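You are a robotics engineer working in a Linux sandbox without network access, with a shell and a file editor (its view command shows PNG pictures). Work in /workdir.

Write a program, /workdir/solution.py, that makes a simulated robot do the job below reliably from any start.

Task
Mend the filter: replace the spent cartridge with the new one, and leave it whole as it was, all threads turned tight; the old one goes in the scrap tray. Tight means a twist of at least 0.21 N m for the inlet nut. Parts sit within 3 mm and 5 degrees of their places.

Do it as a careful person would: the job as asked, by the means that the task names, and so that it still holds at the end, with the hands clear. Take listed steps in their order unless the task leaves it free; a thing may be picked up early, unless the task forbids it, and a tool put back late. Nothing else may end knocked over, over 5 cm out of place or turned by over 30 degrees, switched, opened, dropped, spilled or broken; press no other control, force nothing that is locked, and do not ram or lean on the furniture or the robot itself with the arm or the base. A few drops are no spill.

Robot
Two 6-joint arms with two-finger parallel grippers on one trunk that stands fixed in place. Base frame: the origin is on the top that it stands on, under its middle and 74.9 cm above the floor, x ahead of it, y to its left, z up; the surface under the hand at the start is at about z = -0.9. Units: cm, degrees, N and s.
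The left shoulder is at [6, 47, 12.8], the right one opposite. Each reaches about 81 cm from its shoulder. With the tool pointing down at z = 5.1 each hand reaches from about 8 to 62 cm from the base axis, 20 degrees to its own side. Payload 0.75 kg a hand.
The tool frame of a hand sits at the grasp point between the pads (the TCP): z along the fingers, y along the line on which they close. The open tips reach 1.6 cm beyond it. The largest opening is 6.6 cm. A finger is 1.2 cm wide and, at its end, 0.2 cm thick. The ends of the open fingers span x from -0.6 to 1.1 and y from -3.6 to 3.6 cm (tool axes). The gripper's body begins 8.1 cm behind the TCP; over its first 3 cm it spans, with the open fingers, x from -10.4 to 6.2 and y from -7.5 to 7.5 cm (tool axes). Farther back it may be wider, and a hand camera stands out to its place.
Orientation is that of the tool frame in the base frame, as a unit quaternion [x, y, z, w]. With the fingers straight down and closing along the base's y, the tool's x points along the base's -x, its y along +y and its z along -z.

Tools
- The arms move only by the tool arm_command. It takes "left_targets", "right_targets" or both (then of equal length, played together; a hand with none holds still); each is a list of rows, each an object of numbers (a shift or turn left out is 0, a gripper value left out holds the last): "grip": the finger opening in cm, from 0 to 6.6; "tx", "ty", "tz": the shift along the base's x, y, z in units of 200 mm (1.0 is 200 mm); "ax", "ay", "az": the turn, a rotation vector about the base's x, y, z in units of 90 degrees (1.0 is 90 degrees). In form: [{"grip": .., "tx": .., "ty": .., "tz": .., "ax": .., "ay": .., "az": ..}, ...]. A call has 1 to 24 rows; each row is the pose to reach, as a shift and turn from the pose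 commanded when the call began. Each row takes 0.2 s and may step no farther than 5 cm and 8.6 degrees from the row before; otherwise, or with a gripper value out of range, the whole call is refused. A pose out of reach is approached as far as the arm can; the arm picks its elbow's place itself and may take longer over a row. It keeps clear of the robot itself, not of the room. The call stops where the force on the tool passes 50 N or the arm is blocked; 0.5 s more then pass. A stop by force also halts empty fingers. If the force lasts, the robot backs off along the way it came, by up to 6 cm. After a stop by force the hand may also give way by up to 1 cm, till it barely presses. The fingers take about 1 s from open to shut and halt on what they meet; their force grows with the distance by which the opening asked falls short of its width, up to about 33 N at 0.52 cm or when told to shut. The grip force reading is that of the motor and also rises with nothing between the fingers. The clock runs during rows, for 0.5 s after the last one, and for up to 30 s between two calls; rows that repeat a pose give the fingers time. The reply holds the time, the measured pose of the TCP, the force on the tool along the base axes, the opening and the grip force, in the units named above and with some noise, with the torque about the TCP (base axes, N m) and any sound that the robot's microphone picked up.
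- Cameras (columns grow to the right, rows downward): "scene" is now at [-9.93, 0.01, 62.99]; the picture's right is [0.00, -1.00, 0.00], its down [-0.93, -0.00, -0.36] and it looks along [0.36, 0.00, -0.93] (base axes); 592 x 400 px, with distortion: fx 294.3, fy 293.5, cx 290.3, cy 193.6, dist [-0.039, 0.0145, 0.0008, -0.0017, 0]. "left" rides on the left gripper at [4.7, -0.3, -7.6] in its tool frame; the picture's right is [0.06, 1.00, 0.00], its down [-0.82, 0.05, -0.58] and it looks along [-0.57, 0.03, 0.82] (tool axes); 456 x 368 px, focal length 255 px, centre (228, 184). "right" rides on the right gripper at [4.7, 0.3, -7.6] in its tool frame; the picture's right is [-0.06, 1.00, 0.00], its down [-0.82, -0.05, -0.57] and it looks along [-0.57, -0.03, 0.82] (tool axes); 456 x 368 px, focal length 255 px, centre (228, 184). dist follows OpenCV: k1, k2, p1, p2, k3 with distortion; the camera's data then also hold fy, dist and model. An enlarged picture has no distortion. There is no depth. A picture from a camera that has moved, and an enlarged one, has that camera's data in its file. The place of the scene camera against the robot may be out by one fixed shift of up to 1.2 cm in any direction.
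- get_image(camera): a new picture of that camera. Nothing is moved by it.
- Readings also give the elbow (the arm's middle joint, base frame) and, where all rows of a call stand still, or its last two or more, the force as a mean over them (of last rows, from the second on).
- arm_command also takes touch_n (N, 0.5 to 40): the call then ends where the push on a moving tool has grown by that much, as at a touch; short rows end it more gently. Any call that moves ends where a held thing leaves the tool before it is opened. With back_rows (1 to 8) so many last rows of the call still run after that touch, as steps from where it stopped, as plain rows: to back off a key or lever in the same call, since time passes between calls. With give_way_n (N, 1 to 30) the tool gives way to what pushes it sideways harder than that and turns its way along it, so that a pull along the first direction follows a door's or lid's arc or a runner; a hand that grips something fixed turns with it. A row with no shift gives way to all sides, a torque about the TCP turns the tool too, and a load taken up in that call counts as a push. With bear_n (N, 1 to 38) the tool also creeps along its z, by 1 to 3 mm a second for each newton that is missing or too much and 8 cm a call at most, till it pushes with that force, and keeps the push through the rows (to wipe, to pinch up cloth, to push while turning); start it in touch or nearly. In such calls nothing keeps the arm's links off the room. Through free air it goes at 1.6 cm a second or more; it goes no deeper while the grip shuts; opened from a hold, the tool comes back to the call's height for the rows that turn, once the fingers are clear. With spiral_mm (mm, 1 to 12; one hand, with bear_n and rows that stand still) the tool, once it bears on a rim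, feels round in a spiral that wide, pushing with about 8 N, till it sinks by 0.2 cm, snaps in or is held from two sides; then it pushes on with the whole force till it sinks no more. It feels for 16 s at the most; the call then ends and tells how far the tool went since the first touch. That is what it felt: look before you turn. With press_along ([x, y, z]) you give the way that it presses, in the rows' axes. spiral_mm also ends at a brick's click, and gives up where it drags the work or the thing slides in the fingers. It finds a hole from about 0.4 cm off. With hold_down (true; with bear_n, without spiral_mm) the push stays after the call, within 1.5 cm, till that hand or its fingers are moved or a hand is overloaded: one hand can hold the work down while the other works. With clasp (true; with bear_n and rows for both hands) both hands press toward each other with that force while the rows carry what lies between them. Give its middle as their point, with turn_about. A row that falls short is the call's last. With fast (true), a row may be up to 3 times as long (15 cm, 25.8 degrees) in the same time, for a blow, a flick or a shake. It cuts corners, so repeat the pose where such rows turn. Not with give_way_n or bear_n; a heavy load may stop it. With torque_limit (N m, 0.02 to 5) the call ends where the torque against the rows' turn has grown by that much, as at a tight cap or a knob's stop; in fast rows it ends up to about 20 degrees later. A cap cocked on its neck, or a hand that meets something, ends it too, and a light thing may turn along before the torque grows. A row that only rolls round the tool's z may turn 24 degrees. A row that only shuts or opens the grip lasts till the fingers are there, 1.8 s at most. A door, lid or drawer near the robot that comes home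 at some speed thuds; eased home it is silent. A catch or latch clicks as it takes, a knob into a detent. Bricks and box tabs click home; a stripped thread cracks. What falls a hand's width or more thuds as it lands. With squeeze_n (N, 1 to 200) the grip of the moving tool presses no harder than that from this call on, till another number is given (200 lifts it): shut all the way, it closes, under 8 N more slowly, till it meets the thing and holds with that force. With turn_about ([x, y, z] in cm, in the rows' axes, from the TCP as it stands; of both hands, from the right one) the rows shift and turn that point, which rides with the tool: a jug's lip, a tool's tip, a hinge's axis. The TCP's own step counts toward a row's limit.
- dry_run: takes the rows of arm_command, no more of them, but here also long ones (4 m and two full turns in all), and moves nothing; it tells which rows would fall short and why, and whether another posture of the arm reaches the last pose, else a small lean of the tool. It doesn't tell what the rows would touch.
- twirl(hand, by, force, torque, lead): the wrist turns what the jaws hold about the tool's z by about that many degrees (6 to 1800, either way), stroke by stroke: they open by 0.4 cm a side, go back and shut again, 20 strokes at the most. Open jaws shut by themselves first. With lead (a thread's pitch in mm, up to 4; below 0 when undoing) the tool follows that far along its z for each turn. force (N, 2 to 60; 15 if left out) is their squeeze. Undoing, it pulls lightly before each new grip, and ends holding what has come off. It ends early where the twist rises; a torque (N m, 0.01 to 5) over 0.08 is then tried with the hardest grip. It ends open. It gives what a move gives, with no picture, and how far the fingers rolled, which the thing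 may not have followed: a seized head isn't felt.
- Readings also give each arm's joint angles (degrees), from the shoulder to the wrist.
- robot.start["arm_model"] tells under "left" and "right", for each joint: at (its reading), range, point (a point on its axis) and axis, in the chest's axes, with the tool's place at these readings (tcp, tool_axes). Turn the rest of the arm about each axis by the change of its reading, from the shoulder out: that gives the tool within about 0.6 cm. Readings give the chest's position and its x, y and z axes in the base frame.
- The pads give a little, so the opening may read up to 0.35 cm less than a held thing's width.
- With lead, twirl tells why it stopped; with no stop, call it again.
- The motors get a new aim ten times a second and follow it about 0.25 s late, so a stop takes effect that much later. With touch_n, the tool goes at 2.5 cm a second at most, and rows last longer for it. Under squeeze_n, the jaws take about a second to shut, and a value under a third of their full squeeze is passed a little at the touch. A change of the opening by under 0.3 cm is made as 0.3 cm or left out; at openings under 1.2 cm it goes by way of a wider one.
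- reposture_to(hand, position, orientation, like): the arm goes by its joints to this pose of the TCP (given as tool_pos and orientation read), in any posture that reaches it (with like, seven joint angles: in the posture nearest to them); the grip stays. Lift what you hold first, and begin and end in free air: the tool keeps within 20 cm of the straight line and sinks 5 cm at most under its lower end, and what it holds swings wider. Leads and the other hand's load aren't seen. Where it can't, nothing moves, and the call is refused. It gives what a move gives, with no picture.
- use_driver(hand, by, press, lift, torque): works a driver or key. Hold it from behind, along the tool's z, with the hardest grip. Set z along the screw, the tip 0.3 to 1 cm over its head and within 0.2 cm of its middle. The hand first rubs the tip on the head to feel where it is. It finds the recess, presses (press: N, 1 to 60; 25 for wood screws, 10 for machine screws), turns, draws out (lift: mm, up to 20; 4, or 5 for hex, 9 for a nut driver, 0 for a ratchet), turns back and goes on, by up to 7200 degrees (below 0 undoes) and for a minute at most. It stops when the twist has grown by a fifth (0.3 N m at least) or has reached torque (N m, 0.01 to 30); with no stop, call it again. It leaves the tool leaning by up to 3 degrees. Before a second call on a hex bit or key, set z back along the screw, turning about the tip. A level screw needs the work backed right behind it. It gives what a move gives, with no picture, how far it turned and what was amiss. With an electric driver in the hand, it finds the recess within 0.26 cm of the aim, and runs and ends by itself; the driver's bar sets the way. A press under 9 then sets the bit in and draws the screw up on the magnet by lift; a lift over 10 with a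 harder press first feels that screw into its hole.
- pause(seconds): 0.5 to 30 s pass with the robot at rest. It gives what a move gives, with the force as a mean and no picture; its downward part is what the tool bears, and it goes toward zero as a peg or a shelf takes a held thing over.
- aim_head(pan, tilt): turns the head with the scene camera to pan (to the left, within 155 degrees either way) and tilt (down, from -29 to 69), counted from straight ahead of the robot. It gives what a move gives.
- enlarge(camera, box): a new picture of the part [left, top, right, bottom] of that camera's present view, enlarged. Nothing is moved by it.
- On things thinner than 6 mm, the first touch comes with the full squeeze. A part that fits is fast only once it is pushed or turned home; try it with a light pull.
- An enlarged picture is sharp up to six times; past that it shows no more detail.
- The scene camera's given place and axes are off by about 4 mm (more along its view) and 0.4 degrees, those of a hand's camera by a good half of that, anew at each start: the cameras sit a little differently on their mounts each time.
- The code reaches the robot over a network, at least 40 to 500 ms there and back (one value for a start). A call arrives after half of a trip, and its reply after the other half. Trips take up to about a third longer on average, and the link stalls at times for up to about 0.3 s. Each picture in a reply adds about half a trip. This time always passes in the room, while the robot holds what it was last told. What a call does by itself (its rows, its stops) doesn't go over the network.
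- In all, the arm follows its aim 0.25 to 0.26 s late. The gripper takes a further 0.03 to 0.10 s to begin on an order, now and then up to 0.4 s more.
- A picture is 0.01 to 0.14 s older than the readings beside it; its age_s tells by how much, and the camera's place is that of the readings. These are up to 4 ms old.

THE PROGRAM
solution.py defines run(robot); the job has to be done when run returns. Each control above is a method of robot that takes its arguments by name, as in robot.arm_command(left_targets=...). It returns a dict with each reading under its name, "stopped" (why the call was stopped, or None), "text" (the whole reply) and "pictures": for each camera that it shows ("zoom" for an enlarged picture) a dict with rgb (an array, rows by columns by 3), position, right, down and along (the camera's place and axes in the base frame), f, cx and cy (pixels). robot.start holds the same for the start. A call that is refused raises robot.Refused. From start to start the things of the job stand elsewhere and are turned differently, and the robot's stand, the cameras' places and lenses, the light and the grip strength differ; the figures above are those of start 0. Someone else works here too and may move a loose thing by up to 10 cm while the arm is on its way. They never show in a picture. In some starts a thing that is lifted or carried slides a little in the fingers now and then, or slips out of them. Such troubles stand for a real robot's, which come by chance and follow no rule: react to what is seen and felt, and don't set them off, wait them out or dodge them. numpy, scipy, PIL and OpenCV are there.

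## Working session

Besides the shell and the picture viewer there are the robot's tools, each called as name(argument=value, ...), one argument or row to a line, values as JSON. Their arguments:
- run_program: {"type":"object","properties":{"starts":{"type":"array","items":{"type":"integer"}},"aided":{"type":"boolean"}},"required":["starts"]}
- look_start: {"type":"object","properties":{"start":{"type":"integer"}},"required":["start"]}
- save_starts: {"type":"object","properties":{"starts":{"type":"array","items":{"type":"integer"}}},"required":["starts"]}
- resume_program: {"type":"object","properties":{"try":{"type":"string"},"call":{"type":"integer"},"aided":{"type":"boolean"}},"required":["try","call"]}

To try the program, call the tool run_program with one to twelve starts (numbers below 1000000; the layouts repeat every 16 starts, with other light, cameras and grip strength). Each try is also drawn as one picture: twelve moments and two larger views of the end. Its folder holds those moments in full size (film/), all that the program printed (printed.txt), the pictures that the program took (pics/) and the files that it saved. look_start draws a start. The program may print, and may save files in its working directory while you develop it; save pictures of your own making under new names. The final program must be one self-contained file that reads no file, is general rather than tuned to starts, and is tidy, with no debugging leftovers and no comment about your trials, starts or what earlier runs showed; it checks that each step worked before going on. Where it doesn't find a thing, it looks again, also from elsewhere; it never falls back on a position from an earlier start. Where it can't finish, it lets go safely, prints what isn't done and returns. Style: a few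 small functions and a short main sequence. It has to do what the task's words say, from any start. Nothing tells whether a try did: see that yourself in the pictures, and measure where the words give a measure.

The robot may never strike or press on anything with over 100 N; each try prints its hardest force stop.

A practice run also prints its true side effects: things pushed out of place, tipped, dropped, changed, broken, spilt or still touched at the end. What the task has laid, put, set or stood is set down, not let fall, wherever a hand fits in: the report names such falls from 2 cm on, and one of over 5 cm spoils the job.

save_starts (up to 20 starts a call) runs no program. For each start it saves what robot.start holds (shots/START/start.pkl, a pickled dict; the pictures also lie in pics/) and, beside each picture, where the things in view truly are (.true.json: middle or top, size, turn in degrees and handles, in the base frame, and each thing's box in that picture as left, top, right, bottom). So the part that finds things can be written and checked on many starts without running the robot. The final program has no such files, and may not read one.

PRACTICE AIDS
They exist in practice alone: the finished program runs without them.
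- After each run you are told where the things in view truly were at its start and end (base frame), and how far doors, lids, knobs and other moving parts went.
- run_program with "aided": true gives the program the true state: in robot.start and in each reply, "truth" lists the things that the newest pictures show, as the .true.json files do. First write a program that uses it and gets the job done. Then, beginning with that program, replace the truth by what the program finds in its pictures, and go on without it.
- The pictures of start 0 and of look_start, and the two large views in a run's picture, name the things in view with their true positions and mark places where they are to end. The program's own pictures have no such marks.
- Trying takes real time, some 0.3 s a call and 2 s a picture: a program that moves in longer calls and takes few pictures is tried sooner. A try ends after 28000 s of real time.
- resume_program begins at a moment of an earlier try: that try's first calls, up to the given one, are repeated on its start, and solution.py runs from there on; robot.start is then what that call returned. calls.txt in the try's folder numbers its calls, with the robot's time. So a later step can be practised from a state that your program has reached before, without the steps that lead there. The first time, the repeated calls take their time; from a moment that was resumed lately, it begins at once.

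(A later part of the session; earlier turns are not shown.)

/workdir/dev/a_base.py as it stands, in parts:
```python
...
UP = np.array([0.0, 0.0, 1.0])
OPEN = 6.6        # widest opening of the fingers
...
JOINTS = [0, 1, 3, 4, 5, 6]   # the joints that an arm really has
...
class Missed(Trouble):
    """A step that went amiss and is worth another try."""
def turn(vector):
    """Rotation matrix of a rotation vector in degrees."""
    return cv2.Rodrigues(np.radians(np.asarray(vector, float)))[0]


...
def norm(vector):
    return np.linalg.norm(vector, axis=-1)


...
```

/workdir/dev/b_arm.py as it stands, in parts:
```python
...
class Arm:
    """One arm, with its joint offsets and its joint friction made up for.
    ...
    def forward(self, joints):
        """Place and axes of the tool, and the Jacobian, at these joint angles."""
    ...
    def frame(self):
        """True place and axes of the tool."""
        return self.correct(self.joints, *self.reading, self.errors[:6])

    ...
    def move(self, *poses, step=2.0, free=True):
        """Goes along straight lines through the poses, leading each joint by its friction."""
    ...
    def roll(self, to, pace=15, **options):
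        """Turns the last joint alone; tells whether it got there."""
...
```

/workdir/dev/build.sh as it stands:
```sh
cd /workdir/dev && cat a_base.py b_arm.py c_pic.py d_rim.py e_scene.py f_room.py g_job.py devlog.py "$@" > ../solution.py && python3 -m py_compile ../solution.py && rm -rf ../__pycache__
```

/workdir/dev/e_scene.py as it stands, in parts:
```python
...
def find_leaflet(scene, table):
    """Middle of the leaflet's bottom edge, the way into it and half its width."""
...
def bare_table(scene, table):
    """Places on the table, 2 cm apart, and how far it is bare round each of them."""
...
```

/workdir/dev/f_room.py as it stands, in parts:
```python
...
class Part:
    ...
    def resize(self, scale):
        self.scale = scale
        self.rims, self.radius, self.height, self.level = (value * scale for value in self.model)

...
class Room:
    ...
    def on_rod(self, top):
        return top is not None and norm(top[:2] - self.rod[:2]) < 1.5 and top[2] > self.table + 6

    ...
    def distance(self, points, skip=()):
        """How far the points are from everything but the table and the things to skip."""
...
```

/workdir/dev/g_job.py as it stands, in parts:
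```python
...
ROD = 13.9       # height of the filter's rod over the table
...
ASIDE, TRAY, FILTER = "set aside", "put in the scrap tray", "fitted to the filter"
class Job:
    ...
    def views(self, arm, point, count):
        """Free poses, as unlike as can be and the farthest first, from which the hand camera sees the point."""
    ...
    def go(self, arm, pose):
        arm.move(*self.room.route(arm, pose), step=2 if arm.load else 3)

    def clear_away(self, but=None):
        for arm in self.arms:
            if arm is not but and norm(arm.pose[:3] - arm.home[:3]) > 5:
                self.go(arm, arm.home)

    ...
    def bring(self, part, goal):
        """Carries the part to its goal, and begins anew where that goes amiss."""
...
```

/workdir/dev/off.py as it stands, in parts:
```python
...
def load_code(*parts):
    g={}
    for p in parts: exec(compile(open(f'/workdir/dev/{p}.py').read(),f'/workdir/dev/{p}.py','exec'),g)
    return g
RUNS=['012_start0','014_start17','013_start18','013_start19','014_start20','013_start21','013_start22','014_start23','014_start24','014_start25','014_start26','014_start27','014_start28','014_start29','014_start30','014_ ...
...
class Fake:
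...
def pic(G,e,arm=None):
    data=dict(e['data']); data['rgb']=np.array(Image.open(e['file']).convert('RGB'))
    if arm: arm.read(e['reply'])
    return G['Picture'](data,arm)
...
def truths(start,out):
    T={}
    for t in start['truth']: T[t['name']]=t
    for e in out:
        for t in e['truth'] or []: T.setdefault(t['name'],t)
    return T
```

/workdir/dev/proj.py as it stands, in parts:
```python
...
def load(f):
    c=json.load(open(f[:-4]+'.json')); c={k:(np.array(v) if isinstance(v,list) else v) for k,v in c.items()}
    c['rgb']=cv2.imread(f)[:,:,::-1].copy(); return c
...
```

```bash
cd /workdir/dev; python3 - <<'E'
import json,pickle,glob
S=list(range(16))+list(range(1000,1060))
for L in range(16):
    for s in S:
        if s%16!=L: continue
        T={}
        for f in glob.glob(f'../shots/{s}/pics/*.true.json'):
            for t in json.load(open(f))['things']: T[t['name']]=t
        st=pickle.load(open(f'../shots/{s}/start.pkl','rb'))
        g=lambda n:(T[n]['centre'],T[n]['size'][2],T[n]['tilt']) if n in T else None
        print(L,s,g('new cartridge'),g('filter housing'),g('inlet nut'),st['left_tool_pos'],st['head pan, tilt'])
E
```

```text
0 0 ([9.6, -3.0, 0.9], 3.5, 0) ([9.9, 11.0, 7.5], 8.9, 0) ([9.9, 11.0, 13.3], 2.4, 0) [37.04, 45.3, 27.08] [0.1, 68.8]
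0 1008 ([9.6, -3.0, 0.9], 3.5, 0) ([9.9, 11.0, 7.5], 8.9, 0) ([9.9, 11.0, 13.3], 2.4, 0) [28.73, 34.5, 34.48] [4.0, 68.8]
0 1024 ([9.6, -3.0, 0.9], 3.5, 0) ([9.9, 11.0, 7.5], 8.9, 0) ([9.9, 11.0, 13.3], 2.4, 0) [31.12, 38.42, 29.58] [-4.2, 61.9]
0 1040 ([9.6, -3.0, 0.9], 3.5, 0) ([9.9, 11.0, 7.5], 8.9, 0) ([9.9, 11.0, 13.3], 2.4, 0) [27.73, 31.35, 35.18] [-3.0, 66.4]
0 1056 ([9.6, -3.0, 0.9], 3.5, 0) ([9.9, 11.0, 7.5], 8.9, 0) ([9.9, 11.0, 13.3], 2.4, 0) [31.96, 48.68, 31.26] [-6.3, 64.1]
1 1 ([8.6, -9.6, 1.2], 3.5, 0) ([17.4, 9.0, 7.8], 8.9, 0) ([17.4, 9.0, 13.7], 2.4, 0) [33.47, 25.2, 27.31] [-12.3, 68.8]
1 1009 ([8.6, -9.6, 1.2], 3.5, 0) ([17.4, 9.0, 7.8], 8.9, 0) ([17.4, 9.0, 13.7], 2.4, 0) [35.78, 26.5, 27.31] [-21.8, 62.0]
1 1025 ([8.6, -9.6, 1.2], 3.5, 0) ([17.4, 9.0, 7.8], 8.9, 0) ([17.4, 9.0, 13.7], 2.4, 0) [30.48, 18.15, 31.53] [-11.4, 64.0]
1 1041 ([8.6, -9.6, 1.2], 3.5, 0) ([17.4, 9.0, 7.8], 8.9, 0) ([17.4, 9.0, 13.7], 2.4, 0) [29.23, 20.11, 27.32] [-23.7, 68.8]
1 1057 ([8.6, -9.6, 1.2], 3.5, 0) ([17.4, 9.0, 7.8], 8.9, 0) ([17.4, 9.0, 13.7], 2.4, 0) [31.16, 16.95, 27.29] [-7.5, 68.8]
2 2 ([9.3, -7.4, 1.3], 3.7, 0) ([12.4, 10.3, 8.2], 9.4, 0) ([12.4, 10.3, 14.2], 2.5, 0) [32.42, 26.54, 27.94] [-17.7, 68.8]
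2 1010 ([9.3, -7.4, 1.3], 3.7, 0) ([12.4, 10.3, 8.2], 9.4, 0) ([12.4, 10.3, 14.2], 2.5, 0) [36.49, 40.05, 27.94] [-8.7, 64.4]
2 1026 ([9.3, -7.4, 1.3], 3.7, 0) ([12.4, 10.3, 8.2], 9.4, 0) ([12.4, 10.3, 14.2], 2.5, 0) [35.83, 39.53, 31.87] [-13.5, 67.7]
2 1042 ([9.3, -7.4, 1.3], 3.7, 0) ([12.4, 10.3, 8.2], 9.4, 0) ([12.4, 10.3, 14.2], 2.5, 0) [31.1, 27.99, 31.89] [-29.1, 68.8]
2 1058 ([9.3, -7.4, 1.3], 3.7, 0) ([12.4, 10.3, 8.2], 9.4, 0) ([12.4, 10.3, 14.2], 2.5, 0) [31.83, 34.55, 30.6] [-33.9, 67.7]
3 3 ([16.7, -8.2, 1.0], 3.6, 0) ([14.4, 8.7, 7.7], 9.1, 0) ([14.4, 8.7, 13.5], 2.5, 0) [27.19, 10.24, 29.57] [-18.8, 64.9]
3 1011 ([16.7, -8.2, 1.0], 3.6, 0) ([14.4, 8.7, 7.7], 9.1, 0) ([14.4, 8.7, 13.5], 2.5, 0) [26.3, 12.45, 29.6] [-15.3, 68.8]
3 1027 ([16.7, -8.2, 1.0], 3.6, 0) ([14.4, 8.7, 7.7], 9.1, 0) ([14.4, 8.7, 13.5], 2.5, 0) [27.25, 10.14, 29.59] [-11.3, 62.8]
3 1043 ([16.7, -8.2, 1.0], 3.6, 0) ([14.4, 8.7, 7.7], 9.1, 0) ([14.4, 8.7, 13.5], 2.5, 0) [31.28, 16.78, 29.62] [-8.3, 65.7]
3 1059 ([16.7, -8.2, 1.0], 3.6, 0) ([14.4, 8.7, 7.7], 9.1, 0) ([14.4, 8.7, 13.5], 2.5, 0) [26.2, 12.6, 29.63] [-34.1, 62.9]
4 4 ([8.3, -9.4, 1.8], 3.7, 0) ([10.7, 9.0, 8.7], 9.3, 0) ([10.7, 9.0, 14.9], 2.5, 0) [26.88, 11.05, 30.86] [-32.9, 68.8]
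4 1012 ([8.3, -9.4, 1.8], 3.7, 0) ([10.7, 9.0, 8.7], 9.3, 0) ([10.7, 9.0, 14.9], 2.5, 0) [31.18, 16.96, 30.88] [-40.4, 68.8]
4 1028 ([8.3, -9.4, 1.8], 3.7, 0) ([10.7, 9.0, 8.7], 9.3, 0) ([10.7, 9.0, 14.9], 2.5, 0) [26.2, 12.57, 30.87] [-22.5, 62.3]
4 1044 ([8.3, -9.4, 1.8], 3.7, 0) ([10.7, 9.0, 8.7], 9.3, 0) ([10.7, 9.0, 14.9], 2.5, 0) [26.04, 12.89, 30.86] [-23.4, 68.8]
5 5 ([27.8, 7.3, 0.9], 3.6, 0) ([19.8, 11.9, 7.6], 9.2, 0) ([19.8, 11.9, 13.7], 2.5, 0) [25.85, 13.24, 29.67] [-0.7, 63.8]
5 1013 ([27.8, 7.3, 0.9], 3.6, 0) ([19.8, 11.9, 7.6], 9.2, 0) ([19.8, 11.9, 13.7], 2.5, 0) [30.93, 17.36, 29.69] [-22.4, 56.2]
5 1029 ([27.8, 7.3, 0.9], 3.6, 0) ([19.8, 11.9, 7.6], 9.2, 0) ([19.8, 11.9, 13.7], 2.5, 0) [28.07, 21.69, 29.69] [-15.1, 66.3]
5 1045 ([27.8, 7.3, 0.9], 3.6, 0) ([19.8, 11.9, 7.6], 9.2, 0) ([19.8, 11.9, 13.7], 2.5, 0) [30.75, 17.68, 29.68] [-17.9, 68.6]
6 6 ([12.8, -8.5, 1.2], 3.8, 0) ([12.6, 12.6, 8.2], 9.5, 0) ([12.6, 12.6, 14.5], 2.6, 0) [35.22, 37.85, 30.6] [5.0, 68.8]
6 1014 ([12.8, -8.5, 1.2], 3.8, 0) ([12.6, 12.6, 8.2], 9.5, 0) ([12.6, 12.6, 14.5], 2.6, 0) [37.82, 45.01, 30.56] [-11.7, 68.8]
6 1030 ([12.8, -8.5, 1.2], 3.8, 0) ([12.6, 12.6, 8.2], 9.5, 0) ([12.6, 12.6, 14.5], 2.6, 0) [26.81, 32.21, 36.8] [0.1, 68.8]
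6 1046 ([12.8, -8.5, 1.2], 3.8, 0) ([12.6, 12.6, 8.2], 9.5, 0) ([12.6, 12.6, 14.5], 2.6, 0) [30.37, 36.44, 33.36] [-0.4, 68.8]
7 7 ([23.7, 7.1, 1.7], 3.7, 0) ([13.4, 8.3, 8.6], 9.3, 0) ([13.4, 8.3, 14.6], 2.5, 0) [30.88, 17.4, 30.81] [-14.5, 68.8]
7 1015 ([23.7, 7.1, 1.7], 3.7, 0) ([13.4, 8.3, 8.6], 9.3, 0) ([13.4, 8.3, 14.6], 2.5, 0) [28.31, 21.39, 30.86] [-19.1, 60.6]
7 1031 ([23.7, 7.1, 1.7], 3.7, 0) ([13.4, 8.3, 8.6], 9.3, 0) ([13.4, 8.3, 14.6], 2.5, 0) [28.33, 21.37, 30.88] [-14.0, 60.1]
7 1047 ([23.7, 7.1, 1.7], 3.7, 0) ([13.4, 8.3, 8.6], 9.3, 0) ([13.4, 8.3, 14.6], 2.5, 0) [25.44, 14.04, 30.81] [3.8, 63.8]
8 8 ([17.5, 6.9, 1.8], 3.7, 0) ([13.8, -11.4, 8.8], 9.4, 0) ([13.8, -11.4, 14.8], 2.5, 0) [30.06, 46.99, 32.55] [22.1, 65.7]
8 1000 ([17.5, 6.9, 1.8], 3.7, 0) ([13.8, -11.4, 8.8], 9.4, 0) ([13.8, -11.4, 14.8], 2.5, 0) [27.82, 8.35, 30.96] [8.6, 68.8]
8 1016 ([17.5, 6.9, 1.8], 3.7, 0) ([13.8, -11.4, 8.8], 9.4, 0) ([13.8, -11.4, 14.8], 2.5, 0) [28.03, 7.68, 30.95] [2.0, 68.8]
8 1032 ([17.5, 6.9, 1.8], 3.7, 0) ([13.8, -11.4, 8.8], 9.4, 0) ([13.8, -11.4, 14.8], 2.5, 0) [27.99, 7.79, 30.96] [3.2, 68.6]
8 1048 ([17.5, 6.9, 1.8], 3.7, 0) ([13.8, -11.4, 8.8], 9.4, 0) ([13.8, -11.4, 14.8], 2.5, 0) [39.68, 46.96, 30.66] [-1.0, 62.2]
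9 9 ([5.6, -9.0, 0.9], 3.5, 0) ([8.6, 4.4, 7.5], 9.0, 0) ([8.6, 4.4, 13.3], 2.4, 0) [39.66, 46.95, 29.08] [-11.1, 68.8]
9 1001 ([5.6, -9.0, 0.9], 3.5, 0) ([8.6, 4.4, 7.5], 9.0, 0) ([8.6, 4.4, 13.3], 2.4, 0) [30.03, 46.97, 34.18] [-33.3, 68.8]
9 1017 ([5.6, -9.0, 0.9], 3.5, 0) ([8.6, 4.4, 7.5], 9.0, 0) ([8.6, 4.4, 13.3], 2.4, 0) [39.64, 46.95, 29.03] [-20.1, 68.8]
9 1033 ([5.6, -9.0, 0.9], 3.5, 0) ([8.6, 4.4, 7.5], 9.0, 0) ([8.6, 4.4, 13.3], 2.4, 0) [39.65, 46.94, 29.06] [-20.8, 62.2]
9 1049 ([5.6, -9.0, 0.9], 3.5, 0) ([8.6, 4.4, 7.5], 9.0, 0) ([8.6, 4.4, 13.3], 2.4, 0) [39.64, 46.97, 29.03] [-45.3, 68.8]
10 10 ([11.0, 4.1, 1.1], 3.5, 0) ([20.3, 10.6, 7.7], 8.9, 0) ([20.3, 10.6, 13.4], 2.4, 0) [28.07, 21.7, 29.64] [-2.8, 68.8]
10 1002 ([11.0, 4.1, 1.1], 3.5, 0) ([20.3, 10.6, 7.7], 8.9, 0) ([20.3, 10.6, 13.4], 2.4, 0) [28.51, 21.14, 29.64] [-8.1, 68.8]
10 1018 ([11.0, 4.1, 1.1], 3.5, 0) ([20.3, 10.6, 7.7], 8.9, 0) ([20.3, 10.6, 13.4], 2.4, 0) [30.88, 17.53, 29.59] [3.9, 60.8]
10 1034 ([11.0, 4.1, 1.1], 3.5, 0) ([20.3, 10.6, 7.7], 8.9, 0) ([20.3, 10.6, 13.4], 2.4, 0) [30.52, 18.11, 29.61] [-15.0, 67.3]
10 1050 ([11.0, 4.1, 1.1], 3.5, 0) ([20.3, 10.6, 7.7], 8.9, 0) ([20.3, 10.6, 13.4], 2.4, 0) [32.47, 26.51, 29.65] [0.9, 64.7]
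11 11 ([15.0, -9.4, 1.2], 3.6, 0) ([11.9, 10.8, 7.9], 9.1, 0) ([11.9, 10.8, 13.8], 2.5, 0) [29.06, 20.33, 33.74] [-14.2, 68.8]
11 1003 ([15.0, -9.4, 1.2], 3.6, 0) ([11.9, 10.8, 7.9], 9.1, 0) ([11.9, 10.8, 13.8], 2.5, 0) [28.23, 21.42, 30.03] [-30.4, 64.6]
11 1019 ([15.0, -9.3, 1.2], 3.6, 0) ([11.9, 10.8, 7.9], 9.1, 0) ([11.9, 10.8, 13.8], 2.5, 0) [29.88, 19.12, 29.97] [-3.9, 69.5]
11 1035 ([15.0, -9.4, 1.2], 3.6, 0) ([11.9, 10.8, 7.9], 9.1, 0) ([11.9, 10.8, 13.8], 2.5, 0) [30.73, 17.72, 29.98] [-5.5, 63.6]
11 1051 ([15.0, -9.3, 1.2], 3.6, 0) ([11.9, 10.8, 7.9], 9.1, 0) ([11.9, 10.8, 13.8], 2.5, 0) [29.65, 19.47, 30.0] [-13.9, 68.8]
12 12 ([-4.9, -14.2, 0.9], 3.6, 0) ([5.1, 9.0, 7.7], 9.2, 0) ([5.1, 9.0, 13.5], 2.5, 0) [26.74, 11.31, 29.81] [-8.6, 69.5]
12 1004 ([-4.9, -14.2, 0.9], 3.6, 0) ([5.1, 9.0, 7.7], 9.2, 0) ([5.1, 9.0, 13.5], 2.5, 0) [30.36, 18.32, 29.89] [-29.4, 68.8]
12 1020 ([-4.9, -14.2, 0.9], 3.6, 0) ([5.1, 9.0, 7.7], 9.2, 0) ([5.1, 9.0, 13.5], 2.5, 0) [26.58, 11.67, 29.82] [-12.9, 67.8]
12 1036 ([-4.9, -14.2, 0.9], 3.6, 0) ([5.1, 9.0, 7.7], 9.2, 0) ([5.1, 9.0, 13.5], 2.5, 0) [26.71, 11.41, 29.79] [-15.9, 65.2]
12 1052 ([-4.9, -14.2, 0.9], 3.6, 0) ([5.1, 9.0, 7.7], 9.2, 0) ([5.1, 9.0, 13.5], 2.5, 0) [30.56, 17.91, 29.85] [-19.9, 68.8]
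13 13 ([21.3, -5.0, 1.2], 3.5, 0) ([13.2, 5.4, 7.8], 8.9, 0) ([13.2, 5.4, 13.5], 2.4, 0) [39.68, 47.02, 29.24] [-39.2, 68.3]
13 1005 ([21.3, -5.0, 1.2], 3.5, 0) ([13.2, 5.4, 7.8], 8.9, 0) ([13.2, 5.4, 13.5], 2.4, 0) [39.69, 47.04, 29.31] [-39.9, 68.8]
13 1021 ([21.3, -5.0, 1.2], 3.5, 0) ([13.2, 5.4, 7.8], 8.9, 0) ([13.2, 5.4, 13.5], 2.4, 0) [39.63, 47.03, 29.28] [-6.9, 65.9]
13 1037 ([21.3, -5.0, 1.2], 3.5, 0) ([13.2, 5.4, 7.8], 8.9, 0) ([13.2, 5.4, 13.5], 2.4, 0) [30.02, 47.02, 32.51] [-19.2, 67.2]
13 1053 ([21.3, -5.0, 1.2], 3.5, 0) ([13.2, 5.4, 7.8], 8.9, 0) ([13.2, 5.4, 13.5], 2.4, 0) [39.68, 47.03, 29.22] [-21.5, 68.8]
14 14 ([18.6, 11.9, 1.0], 3.6, 0) ([12.1, -9.1, 7.7], 9.1, 0) ([12.1, -9.1, 13.6], 2.5, 0) [26.28, 12.46, 29.73] [29.1, 68.8]
14 1006 ([18.6, 11.9, 1.0], 3.6, 0) ([12.1, -9.1, 7.7], 9.1, 0) ([12.1, -9.1, 13.6], 2.5, 0) [27.45, 9.58, 29.72] [40.1, 68.8]
14 1022 ([18.6, 11.9, 1.0], 3.6, 0) ([12.1, -9.1, 7.7], 9.1, 0) ([12.1, -9.1, 13.6], 2.5, 0) [26.11, 12.79, 29.8] [7.9, 60.9]
14 1038 ([18.6, 11.9, 1.0], 3.6, 0) ([12.1, -9.1, 7.7], 9.1, 0) ([12.1, -9.1, 13.6], 2.5, 0) [26.81, 11.21, 29.76] [30.9, 68.8]
14 1054 ([18.6, 11.9, 1.0], 3.6, 0) ([12.1, -9.1, 7.7], 9.1, 0) ([12.1, -9.1, 13.6], 2.5, 0) [27.56, 9.2, 29.71] [23.7, 58.6]
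15 15 ([24.9, 11.4, 1.3], 3.6, 0) ([14.9, 10.0, 8.0], 9.0, 0) ([14.9, 10.0, 13.7], 2.4, 0) [28.85, 20.59, 29.9] [-13.5, 68.8]
15 1007 ([24.9, 11.4, 1.3], 3.6, 0) ([14.9, 10.0, 8.0], 9.0, 0) ([14.9, 10.0, 13.7], 2.4, 0) [30.48, 18.13, 29.88] [-18.5, 68.2]
15 1023 ([24.9, 11.4, 1.3], 3.6, 0) ([14.9, 10.0, 8.0], 9.0, 0) ([14.9, 10.0, 13.7], 2.4, 0) [28.8, 20.62, 29.9] [-11.7, 68.8]
15 1039 ([24.9, 11.4, 1.3], 3.6, 0) ([14.9, 10.0, 8.0], 9.0, 0) ([14.9, 10.0, 13.7], 2.4, 0) [25.67, 13.59, 29.84] [-7.2, 66.2]
15 1055 ([24.9, 11.4, 1.3], 3.6, 0) ([14.9, 10.0, 8.0], 9.0, 0) ([14.9, 10.0, 13.7], 2.4, 0) [25.69, 13.61, 29.87] [-5.3, 60.9]
```

```bash
cd /workdir/dev; for f in t9 t10 t11 t12 t13; do echo "#### $f"; cat $f.py; done | cut -c1-220
```

```text
#### t9
from fits import *
run='016_start0'
FS=fits(run)
DISC=[(2.1,-0.05),(1.85,0),(0.87,0),(0.6,0)]
M={'h':[(0.6,0),(2.52,-0.6),(2.53,-8.9)],'r':DISC+[(2.1,-3.9)],'c':DISC+[(2.1,-3.55)]}
calls={'h':[113,119,121,127,199,203,205,218],'r':[129,135,137,143,179,186,188,197],'c':[145,149,151,157,160,166,169,177]}
ims=[]
for k,cs in calls.items():
    for F in FS:
        if F['call'] not in cs: continue
        p=getpic(run,F)
        rims=np.array(M[k])*1.003
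        tilt=F['args'][2]
        top,ax,q=fit_rims(p,rims,F['top'],0.8,0.8,tilt,F['axis'])
        print(k,F['call'],top,top-F['top'],np.degrees(ax-F['axis']),round(q,2))
        ims.append(draw(G,p,rims,top,ax,1,txt=f"{F['call']} {q:.2f}"))
sheet(ims[:8]+ims[9:11]+ims[12:14]+ims[16:20],4)
#### t10
from fits import *
from scipy.optimize import minimize
run='016_start0'
FS={F['call']:F for F in fits(run)}
Z={113:11.93,218:11.93,119:FS[119]['top'][2]-.04,121:FS[121]['top'][2]-.04,127:7.99,199:7.99,203:FS[203]['top'][2]+.31,205:FS[205]['top'][2]+.31}
for c,z in Z.items():
    F=FS[c]; p=getpic(run,F); field=cv2.GaussianBlur(edge_field(p),(0,0),1.0)
    top,ax,q=fit_rims(p,np.array([(0.6,0),(2.52,-0.6),(2.53,-8.9)]),F['top'],0.8,0.8,0,F['axis'])
    top=p.place+(top-p.place)*(z-p.place[2])/(top[2]-p.place[2])
    # scan of circle radius/height about this axis
    out=[]
    for rr,zz in ((np.arange(.5,.75,.01),[0]),(np.arange(2.3,2.7,.01),np.arange(-.99,0,.03))):
        S=np.array([[rim_scores(p,field,np.array([(r,h)]),top[None],ax[None],72)[0] for r in rr] for h in zz])
        i,j=np.unravel_index(S.argmax(),S.shape); out.append((round(rr[j],2),round(zz[i],2),round(S.max(),2)))
    print(c,top,out)
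#### t11
"""offline plans for all layouts"""
from off import *
G=load_code('a_base','b_arm','c_pic','d_rim','e_scene','f_room','g_job'); 
G['note']=lambda *a: print('   ',*[f"{x:.2f}" if isinstance(x,(float,np.floating)) else x for x in a]) if a[0] in('plan','sweep','views') else None
globals().update(G)
for i in map(int,sys.argv[1:]):
    start,log,out=load(RUNS[i]); T=truths(start,out)
    st=pickle.load(open(f'/workdir/shots/{i}/start.pkl','rb'))
    job=Job(Fake(st)); room=job.room
    e=[e for e in out if e['kind']=='scene'][0]; scene=pic(G,e)
    nut=T['inlet nut']; s=T['filter housing']['size'][2]/8.9
    job.place_filter(np.r_[nut['centre'][:2],nut['foot_top_z'][1]],s)
    job.new.top=np.r_[T['new cartridge']['centre'][:2],room.table+job.new.height]
    job.chart(scene); job.worker=min(job.arms,key=lambda a:norm(a.shoulder-room.rod))
    print(i,room.rod,job.new.top,room.tray[0]); t=time.time()
    job.sweep(job.worker,np.r_[job.nut.top-.4*UP,0,0,0])
    for part,goal in [(job.nut, ASIDE), (job.housing, ASIDE), (job.rings, ASIDE), (job.spent, TRAY),(job.new, FILTER), (job.rings, FILTER), (job.housing, FILTER), (job.nut, FILTER)]:
        for k in range(4):
            if goal==FILTER and part is not job.new: G['note'],keep=(lambda *a:None),G['note']
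            arm,pick,put,final=job.plan(part,goal)
            if goal==FILTER and part is not job.new: G['note']=keep
            if arm is not job.worker and not arm.calibrated: job.views(arm,part,11); arm.calibrated=True
            part.top=put[:3]+part.depth*UP
            if final: break
            if goal==FILTER and part is not job.new: print('   RELAY',part.name)
    print('   time',round(time.time()-t,1))
#### t12
from off import *
import re
G=load_code('a_base','b_arm','c_pic','d_rim','e_scene','f_room'); globals().update(G)
start=pickle.load(open('/workdir/shots/12/start.pkl','rb')); arm=Arm(Fake(start),'left')
d=pickle.load(open('../runs/030_start60/dry.pkl','rb'))
def mast(P):
    x,y,z=np.moveaxis(P,-1,0)
    g=[np.hypot((x-.5)*.949+(z-9)*.315,y)-1.8]
    for px,py,radius,top in [(0,0,5.4,5.5),(0,0,4,8.6)]:
        out,over=np.hypot(x-px,y-py)-radius,z-top
        g.append(np.where((out>0)&(over>0),np.hypot(out,over),np.maximum(out,over)))
    return np.array(g)
res=[]
for p,t in d:
    m=re.search(r"\(row (\d+): the arm would meet the robot's body; short by ([\d.]+) cm",t)
    if not m: print(t[:150]); continue
    k=int(m[1])-1
    if k<3: print('early',k); continue
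    sh=float(m[2])/norm(p[k,:3]-p[k-1,:3]); pose=p[k]+(p[k-1]-p[k])*min(sh,1)
    finger=FINGER+[0,3.3,0,0]; balls=np.vstack([HAND,finger,finger*[1,-1,1,1]]); R=arm.axes_at(pose)
    P=pose[:3]+balls[:,:3]@R.T; w=pose[:3]-20*R[:,2]; span=w-arm.shoulder; L=norm(span); lift=UP-span*span[2]/L**2
    el=span/2+lift/norm(lift)*np.sqrt(BONE**2-L*L/4)
    fa=np.array([w+(el-span)*s for s in (.2,.4,.6)]); fine=np.array([w+(el-span)*s for s in np.linspace(0,1,31)])
    g=mast(np.vstack([P,fa]))-np.r_[balls[:,3],[3.3]*3]
    o,b=np.unravel_index(g.argmin(),g.shape)
    res.append((b,o,g.min(),mast(fine).min()-3.3,mast(fine).min(0).argmin(),*pose[:5]))
res=np.array(res)
for b in np.unique(res[:,0]):
    for o in range(3):
        s=res[(res[:,0]==b)&(res[:,1]==o)]
        if len(s): print(int(b),o,len(s),np.percentile(s[:,2],[0,25,50,75,100]))
print(res[res[:,0]>=19][:,[0,2,3,4,5,6,7,8,9]])
print(res[np.argsort(-res[:,2])[:15]])
#### t13
from fits import *
import collections
acc=collections.defaultdict(list)
zs=np.arange(-3.9,0.1,.025); rs=np.array([2.0,2.05,2.1])
for run in sorted(os.listdir('../runs')):
    if not '028'<=run[:3]<='031' or not os.path.exists(f'../runs/{run}/fits.pkl'): continue
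    notes=open(f'../runs/{run}/notes.txt').read()
    for Fi in fits(run):
        for name in ('new','spent'):
          if f"[{Fi['call']}] in hand {name}" in notes and Fi['args'][2]==6 and Fi['out'][2]>.85:
            p=getpic(run,Fi)
            if p is None: continue
            s=Fi['rims'][0,0]/2.1; f=edge_field(p); top,ax=Fi['out'][:2]
            acc[name].append([[rim_scores(p,f,np.array([[r*s,-2]]),(top+(z*s+2)*ax)[None],ax[None],72)[0] for z in zs] for r in rs])
for n,a in acc.items():
    m=np.mean(a,0); print(n,len(a))
    b=m.max(0)
    for i in range(1,len(zs)-1):
        if b[i]>b[i-1] and b[i]>=b[i+1] and b[i]>.3: print('  ',round(zs[i],3),m[:,i])
```

```bash
cd /workdir/dev; cat > lay.py <<'E'
from off import *
G=load_code('a_base','b_arm','c_pic','d_rim','e_scene','f_room','g_job'); G['note']=lambda *a:None; globals().update(G)
L=[]
for i in range(16):
    start,log,out=load(RUNS[i]); T=truths(start,out)
    e=[e for e in out if e['kind']=='scene'][0]; scene=pic(G,e)
    table=T['new cartridge']['foot_top_z'][0]
    f=np.array(T['filter housing']['centre']); tray=np.array(T['scrap']['top']); new=np.array(T['new cartridge']['centre'])
    foot,into,half=find_leaflet(scene,table); bare=bare_table(scene,table)
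    yaw=T['scrap']['yaw']+90; R=turn(UP*yaw)
    b=(bare[0]-f)@R
    print(i,'filter',f[:2],yaw,'tray',((tray-f)@R)[:2],'new',((new-f)@R)[:2],'leaf',((foot-f)@R)[:2],round(np.degrees(np.arctan2(*(into@R)[1::-1]))),'robot',(-f@R)[:2],'bare x',b[:,0].min().round(),b[:,0].max().round(),len(b))
    L.append(dict(f=f,yaw=yaw,tray=tray,new=new,leaf=(foot,into,half),table=table,bare=bare))
pickle.dump(L,open('lay.pkl','wb'))
E
python3 lay.py; python3 -c "
import pickle;st=pickle.load(open('/workdir/shots/0/start.pkl','rb'));print(st['arm_model']['left']['range'],st['arm_model']['right']['range'])"
```

```text
[[-175.0, 175.0], [-104.0, 70.0], [0.0, 0.0], [2.0, 178.0], [-175.0, 175.0], [-105.0, 126.0], [-175.0, 175.0]] [[-175.0, 175.0], [-104.0, 70.0], [0.0, 0.0], [2.0, 178.0], [-175.0, 175.0], [-105.0, 126.0], [-175.0, 175.0]]Traceback (most recent call last):
  File "/workdir/dev/lay.py", line 6, in <module>
    e=[e for e in out if e['kind']=='scene'][0]; scene=pic(G,e)
      ~~~~~~~~~~~~~~~~~~~~~~~~~~~~~~~~~~~~~~^^^
IndexError: list index out of range
```

```bash
cd /workdir/runs; for d in *; do echo $d $(ls $d/pics 2>/dev/null | wc -l) $(ls $d | tr '\n' ' '); done | awk '{print $1,$2}' | tr '\n' ';'
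```

```text
002_start0 0;003_start0 0;004_start0 0;005_start0 0;006_start0 0;007_start0 0;007_start11 0;007_start16 0;007_start2 0;008_start0 0;008_start16 0;009_start0 0;010_start0 0;010_start16 0;011_start0 0;012_start0 0;013_start17 0;013_start18 0;013_start19 0;013_start20 0;013_start21 0;013_start22 0;013_start23 0;013_start24 0;014_start17 0;014_start20 0;014_start23 0;014_start24 0;014_start25 0;014_start26 0;014_start27 0;014_start28 0;014_start29 0;014_start30 0;014_start31 0;015_start0 0;016_start0 0;017_start0 0;018_start0 0;019_start0 0;020_start0 0;021_start0 0;022_start0 0;023_start0 0;024_start0 0;025_start32 0;025_start33 0;025_start34 0;025_start35 0;025_start36 0;025_start37 0;026_start0 0;027_start32 248;027_start34 336;027_start36 216;028_start38 220;028_start39 228;028_start40 230;028_start41 228;028_start42 246;028_start43 222;028_start44 162;028_start45 218;028_start46 118;028_start47 250;029_start50 222;029_start56 222;029_start60 170;029_start62 240;030_start60 6;031_start57 228;031_start60 380;031_start76 332;032_start80 248;032_start81 216;032_start83 220;032_start84 226;032_start85 218;032_start92 334;
```

```bash
cd /workdir/dev; sed -i "s/^L=\[\]/L=[]; RUNS='032_start80 032_start81 029_start50 032_start83 032_start84 032_start85 028_start38 028_start39 029_start56 031_start57 028_start42 028_start43 032_start92 028_start45 029_start62 028_start47'.split()/" lay.py; python3 lay.py
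```

```text
0 filter [ 9.9 11. ] -10.0 tray [ -2.76 -35.01] new [  2.14 -13.84] leaf [ 14.73 -12.27] 16 robot [ -7.84 -12.55] bare x -22.0 36.0 267
1 filter [17.4  9. ] -4.0 tray [ -2.86 -35.08] new [ -7.48 -19.17] leaf [18.11  4.49] -21 robot [-16.73 -10.19] bare x -22.0 24.0 357
2 filter [12.4 10.3] 0.0 tray [ -3.2 -34.9] new [ -3.1 -17.7] leaf [11.2  0.9] 15 robot [-12.4 -10.3] bare x -22.0 26.0 323
3 filter [14.4  8.7] -9.0 tray [ -3.16 -35.03] new [  4.92 -16.33] leaf [19.63 13.82] -7 robot [-12.86 -10.85] bare x -22.0 30.0 416
4 filter [10.7  9. ] -6.0 tray [ -2.76 -34.98] new [ -0.46 -18.55] leaf [16.18 -9.09] 11 robot [ -9.7  -10.07] bare x -21.0 32.0 353
5 filter [19.8 11.9] -3.0 tray [ -2.77 -34.99] new [ 8.23 -4.18] leaf [ 16.11 -13.53] 4 robot [-19.15 -12.92] bare x -22.0 21.0 341
6 filter [12.6 12.6] -10.0 tray [ -2.86 -35.03] new [  3.86 -20.74] leaf [18.46  8.89] -18 robot [-10.22 -14.6 ] bare x -21.0 33.0 350
7 filter [13.4  8.3] -73.0 tray [22.75  2.25] new [4.16 9.5 ] leaf [-0.48 22.78] 89 robot [  4.02 -15.24] bare x -31.0 53.0 427
8 filter [ 13.8 -11.4] 190.0 tray [ -2.73 -35.06] new [ -6.82 -17.38] leaf [21.26 -1.99] -6 robot [ 11.61 -13.62] bare x -22.0 29.0 367
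9 filter [8.6 4.4] -12.0 tray [ -0.99 -28.53] new [ -0.15 -13.73] leaf [ 8.64 -6.7 ] 1 robot [-7.5  -6.09] bare x -24.0 37.0 281
10 filter [20.3 10.6] 166.0 tray [ 5.62 29.95] new [7.45 8.56] leaf [-13.09   9.69] -175 robot [17.13 15.2 ] bare x -28.0 25.0 286
11 filter [11.9 10.8] 5.0 tray [ -2.76 -34.99] new [  1.33 -20.39] leaf [14.34 -3.54] 10 robot [-12.8   -9.72] bare x -22.0 23.0 316
12 filter [5.1 9. ] -3.0 tray [ -2.87 -35.  ] new [ -8.77 -23.69] leaf [10.19  2.53] -9 robot [-4.62 -9.25] bare x -22.0 35.0 312
13 filter [13.2  5.4] -12.0 tray [ -3.11 -34.91] new [10.09 -8.49] leaf [24.43 -0.49] 0 robot [-11.79  -8.03] bare x -21.0 33.0 443
14 filter [12.1 -9.1] 192.0 tray [ -3.25 -34.99] new [-10.72 -19.19] leaf [22.25 -3.44] 3 robot [  9.94 -11.42] bare x -21.0 30.0 372
15 filter [14.9 10. ] -11.0 tray [ -2.97 -35.01] new [9.55 3.28] leaf [19.1  -2.65] -14 robot [-12.72 -12.66] bare x -23.0 31.0 358
```

```bash
cd /workdir/dev; cat > paper.py <<'E'
"""the job on paper: kinematics and planning only, on random layouts.  python3 paper.py a b [v]"""
from off import *
import traceback
G=load_code('a_base','b_arm','c_pic','d_rim','e_scene','f_room','g_job')
V=len(sys.argv)>3; LOG=[]
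def note(*a):
    if a[0] in ('plan','sweep','views','MISSED','MOVED','LIMIT') or (V and a[0]=='route' and a[-1]<1): 
        LOG.append(a)
        if V: print('   ',*[f"{x:.2f}" if isinstance(x,(float,np.floating)) else x for x in a])
G['note']=note; globals().update(G)
st=pickle.load(open('/workdir/shots/0/start.pkl','rb'))
RANGE=np.array(st['arm_model']['left']['range'])[JOINTS]
def layout(seed):
    r=np.random.default_rng(seed); table=r.uniform(-1,.2)
    while True:
        f=np.array([r.uniform(4,21),r.uniform(3,14),0]); R=turn(UP*r.uniform(-15,8))
        if norm(f)<9.5: continue
        into=turn(UP*r.uniform(-21,21))@R[:,0]; foot=f+into*r.uniform(8.5,24)+np.cross(UP,into)*r.uniform(-14,14)+table*UP
        if (0-foot)@into>-9: continue
        tray=f+R@[-3,-35,0] if r.random()<.75 else f+turn(UP*r.uniform(0,360))@[r.uniform(18,32),0,0]
        new=f+turn(UP*r.uniform(0,360))@[r.uniform(9,26),0,0]
        if not(-3<tray[0]<30 and abs(tray[1])<30 and norm(tray)>16 and (tray-foot)@into<-9): continue
        if not(-6<new[0]<30 and -22<new[1]<16 and norm(new)>9.5 and (new-foot)@into<-6 and norm(new-tray)>12): continue
        break
    M=np.array([1,-1 if r.random()<.25 else 1,1])
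    return dict(f=f*M,tray=tray*M,new=new*M,foot=foot*M,into=into*M,table=table,scale=r.uniform(1,1.07),R=M[:,None]*R*M,r=r)
class Paper(Job):
    def scene(s,pan=0): s.clear_away()
    def locate(s,p,part): return True
    def locate_tray(s,p): return True
    def look(s,arm,part,*a):
        room=s.room; r=s.L['r']
        if s.taking and not room.on_rod(part.top) and s.moves and r.random()<.3:
            for _ in range(200):
                top=part.top+turn(UP*r.uniform(0,360))@[r.uniform(4,10),0,0]
                if room.distance(np.r_[top[:2],room.table+1],[part])>part.radius+2 and norm(top[:2])>9.5 and ((top-s.L['f'])@s.L['R'])[0]>-20:
                    part.top=top; s.moves-=1; note('MOVED',part.name,top); raise Missed('moved')
        s.taking=False
    def take(s,*a): s.taking=True; Job.take(s,*a)
    def look_in_hand(s,arm): return 0
    def close_on(s,arm,part): arm.width=2*part.radius-.15; place,R=arm.frame(); arm.held=(part.top-place)@R,UP@R
    def calibrate(s,arm,part,doubt):
        v=s.views(arm,part.top,12)
        if not len(v): raise Missed('no views')
        for pose in v: s.go(arm,pose)
        arm.calibrated=True
    def unscrew(s,arm,a,b): arm.roll(b)
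    def screw(s,arm,a,b): arm.roll(b); arm.roll(a)
    def set_down(s,arm,put): arm.rest=2; Job.set_down(s,arm,put)
    def thread(s,arm,*a): arm.rest=1; Job.thread(s,arm,*a)
def send(s,rows,widest=0,**o):
    rows=np.array(rows); over=np.maximum(RANGE[:,0]-rows,rows-RANGE[:,1])
    if over.max()>0: note('LIMIT',s.name,over.max(0),s.pose)
    s.joints=s.wanted; s.reading=s.aim=s.forward(s.joints)[:2]; return True
Arm.send=send; Arm.learn=lambda s:None; Arm.settle=lambda s,*a:None
Arm.grip=lambda s,w:setattr(s,'width',min(w,OPEN))
def lower(s,h): s.move(np.r_[s.pose[:2],h+s.rest,s.pose[3:]]); return True
Arm.lower=lower
def trial(seed):
    LOG.clear(); L=layout(seed); job=Paper(Fake(st)); job.L=L; room=job.room; job.moves=1; job.taking=False
    for p in room.parts: p.resize(L['scale'])
    room.table=L['table']; room.rod=np.r_[L['f'][:2],room.table+ROD*L['scale']]
    for p in room.parts: p.top=p.seat=np.r_[L['f'][:2],room.table+p.level]
    job.new.top=np.r_[L['new'][:2],room.table+job.new.height]
    room.leaflet=L['foot'],L['into'],21; room.tray=(np.r_[L['tray'][:2],room.table+.4],L['R'],6.4)
    line=np.arange(-40,40,2.); c=np.stack(np.meshgrid(line,line,[room.table],indexing='ij'),-1).reshape(-1,3)
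    x=((c-L['f'])@L['R'])[:,0]; deep=(c-L['foot'])@L['into']; side=np.abs((c-L['foot'])@np.cross(UP,L['into']))
    space=np.min([room.distance(c+.5*UP)-1,x+25,34-x,np.maximum(-deep,side-21-.7*np.maximum(deep,0)),np.maximum(c[:,0],np.abs(c[:,1])-5+.1*c[:,0]),38-np.abs(c[:,1])],0)
    room.bare=c[space>2.4],space[space>2.4]
    for arm in job.arms: arm.move(arm.home)
    job.worker=min(job.arms,key=lambda a:norm(a.shoulder-room.rod))
    res='ok'
    try:
        job.calibrate(job.worker,job.nut,0)
        for step in [(job.nut, ASIDE), (job.housing, ASIDE), (job.pile, ASIDE), (job.spent, TRAY), (job.new, FILTER),(job.pile, FILTER), (job.housing, FILTER), (job.nut, FILTER), (job.spent, TRAY)]:
            job.bring(*step)
    except Trouble as e: res='TROUBLE '+str(e)
    except Exception: res='CRASH '+traceback.format_exc()
    plans=[a for a in LOG if a[0]=='plan']; worst=max(plans,key=lambda a:a[2].min()) if plans else None
    print(seed,res,'f',L['f'][:2],'new',L['new'][:2],'leaf %.0f'%((L['foot']-L['f'])@L['into']),'plans',len(plans),'worst',worst and (worst[1],round(worst[2].min())),'sweep',[int(a[2]-a[1]) for a in LOG if a[0]=='sweep'][:1],
          [str(a[1])[:50] for a in LOG if a[0]=='MISSED' and str(a[1])!='moved'][:3],'LIMIT' if any(a[0]=='LIMIT' for a in LOG) else '',flush=True)
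if __name__=='__main__':
    for seed in range(int(sys.argv[1]),int(sys.argv[2])): trial(seed)
E
export OMP_NUM_THREADS=1 OPENBLAS_NUM_THREADS=1; time python3 paper.py 0 3 v
```

```text
    views 1327 8.36
    plan inlet nut [1.7] left [14.46  7.22 15.23  0.    0.    0.  ] [14.   24.    1.82  0.    0.    0.  ] True
    sweep -150.00 150.00 7.24
    plan housing [2.25] left [14.46  7.22 11.39  0.    0.    0.  ] [ 2.   26.    7.29  0.    0.    0.  ] True
    plan pile of rings [2.93] left [14.46  7.22 10.61  0.    0.    0.  ] [-6.   16.    2.01  0.    0.    0.  ] True
    plan spent cartridge [6.61  inf 7.89 1.28] right [14.46  7.22  7.47  0.   12.    0.  ] [ 16.32 -27.86   2.94   0.    12.     0.  ] True
    views 368 4.35
    route [  0.26 -13.9    3.62] [-0.69 14.   13.72] 0.71 0.71 0.71
    plan new cartridge [ 6.94  0.33 12.83] left [ 5.81 14.48  2.54 15.    0.    0.  ] [14.46  7.22  7.47  0.    0.    0.  ] True
    plan pile of rings [6.61 0.  ] left [-6.   16.    2.01  0.    0.    0.  ] [14.46  7.22 10.61  0.    0.    0.  ] True
    plan housing [6.64 0.  ] left [ 2.   26.    7.29  0.    0.    0.  ] [14.46  7.22 11.39  0.    0.    0.  ] True
    plan inlet nut [6.67 0.02] left [14.   24.    1.82  0.    0.    0.  ] [14.46  7.22 15.23  0.    0.    0.  ] True
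    sweep -150.00 150.00 7.24
0 ok f [14.46  7.22] new [ 5.81 14.48] leaf 19 plans 8 worst ('pile of rings', 3) sweep [300] [] 
    views 1333 8.34
    plan inlet nut [1.63] left [ 6.73 13.67 15.01  0.    0.    0.  ] [-8.   20.    1.66  0.    0.    0.  ] True
    sweep -150.00 150.00 4.67
    plan housing [1.61] left [ 6.73 13.67 11.18  0.    0.    0.  ] [14.  28.   7.1  0.   0.   0. ] True
    plan pile of rings [1.67] left [ 6.73 13.67 10.41  0.    0.    0.  ] [ 0.   28.    1.84  0.    0.    0.  ] True
    plan spent cartridge [10.36   inf 14.33  5.67] right [ 6.73 13.67  7.28  0.   24.    0.  ] [  1.82 -21.11   2.78 -30.    24.     0.  ] True
    views 138 3.35
    route [ -0.26 -13.28   3.79] [ 3.52 14.   12.94] 0.66 -0.96 0.66
    plan new cartridge [ 9.82  2.1  14.47] left [15.13  8.87  2.38 30.    0.    0.  ] [ 6.73 13.67  7.28  0.    0.    0.  ] True
    MOVED new cartridge [20.46 16.01  3.28]
    MISSED moved
    plan new cartridge [ 9.54  1.8  19.29] left [20.46 16.01  2.38  0.   12.    0.  ] [ 6.73 13.67  7.28  0.   12.    0.  ] True
    plan pile of rings [6.67 0.  ] left [ 0.   28.    1.84  0.    0.    0.  ] [ 6.73 13.67 10.41  0.    0.    0.  ] True
    plan housing [6.61 0.  ] left [14.  28.   7.1  0.   0.   0. ] [ 6.73 13.67 11.18  0.    0.    0.  ] True
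    plan inlet nut [6.67 0.02] left [-8.   20.    1.66  0.    0.    0.  ] [ 6.73 13.67 15.01  0.    0.    0.  ] True
    sweep -150.00 150.00 4.67
1 ok f [ 6.73 13.67] new [15.13  8.87] leaf 18 plans 9 worst ('spent cartridge', 6) sweep [300] [] 
    views 1378 8.47
    plan inlet nut [1.65] right [ 11.45 -12.81  14.26   0.     0.     0.  ] [  0.   -24.     1.29   0.     0.     0.  ] True
    sweep -150.00 150.00 7.18
    plan housing [1.81] right [ 11.45 -12.81  10.5    0.     0.     0.  ] [ 14.   -30.     6.54   0.     0.     0.  ] True
    plan pile of rings [3.36] right [ 11.45 -12.81   9.75   0.     0.     0.  ] [ -6.   -32.     1.42   0.     0.     0.  ] True
    plan spent cartridge [11.74  5.3   6.62   inf] left [ 11.45 -12.81   6.74   0.    24.     0.  ] [  7.91  22.13   2.37 -30.    24.     0.  ] True
    views 228 3.94
    route [-2.   13.84  3.33] [  1.41 -14.    12.26] 0.68 0.68 0.68
    plan new cartridge [33.25  9.87  3.25] right [ -1.1  -11.     1.97 -45.    12.     0.  ] [ 11.45 -12.81   6.74   0.    12.     0.  ] True
    plan pile of rings [6.64 0.01] right [ -6.   -32.     1.42   0.     0.     0.  ] [ 11.45 -12.81   9.75   0.     0.     0.  ] True
    plan housing [6.66 0.04] right [ 14.   -30.     6.54   0.     0.     0.  ] [ 11.45 -12.81  10.5    0.     0.     0.  ] True
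    plan inlet nut [6.75 0.05] right [  0.   -24.     1.29   0.     0.     0.  ] [ 11.45 -12.81  14.26   0.     0.     0.  ] True
    sweep -150.00 150.00 7.18
2 ok f [ 11.45 -12.81] new [ -1.1 -11. ] leaf 16 plans 8 worst ('spent cartridge', 5) sweep [300] [] 
real	0m38.202s
user	0m33.458s
sys	0m4.693s
```

```bash
cd /workdir/dev; sh build.sh; export OMP_NUM_THREADS=1 OPENBLAS_NUM_THREADS=1; (nohup python3 paper.py 3 130 > /tmp/paper1.txt 2>&1 &) ; sleep 1; echo started
```

```text
started
```

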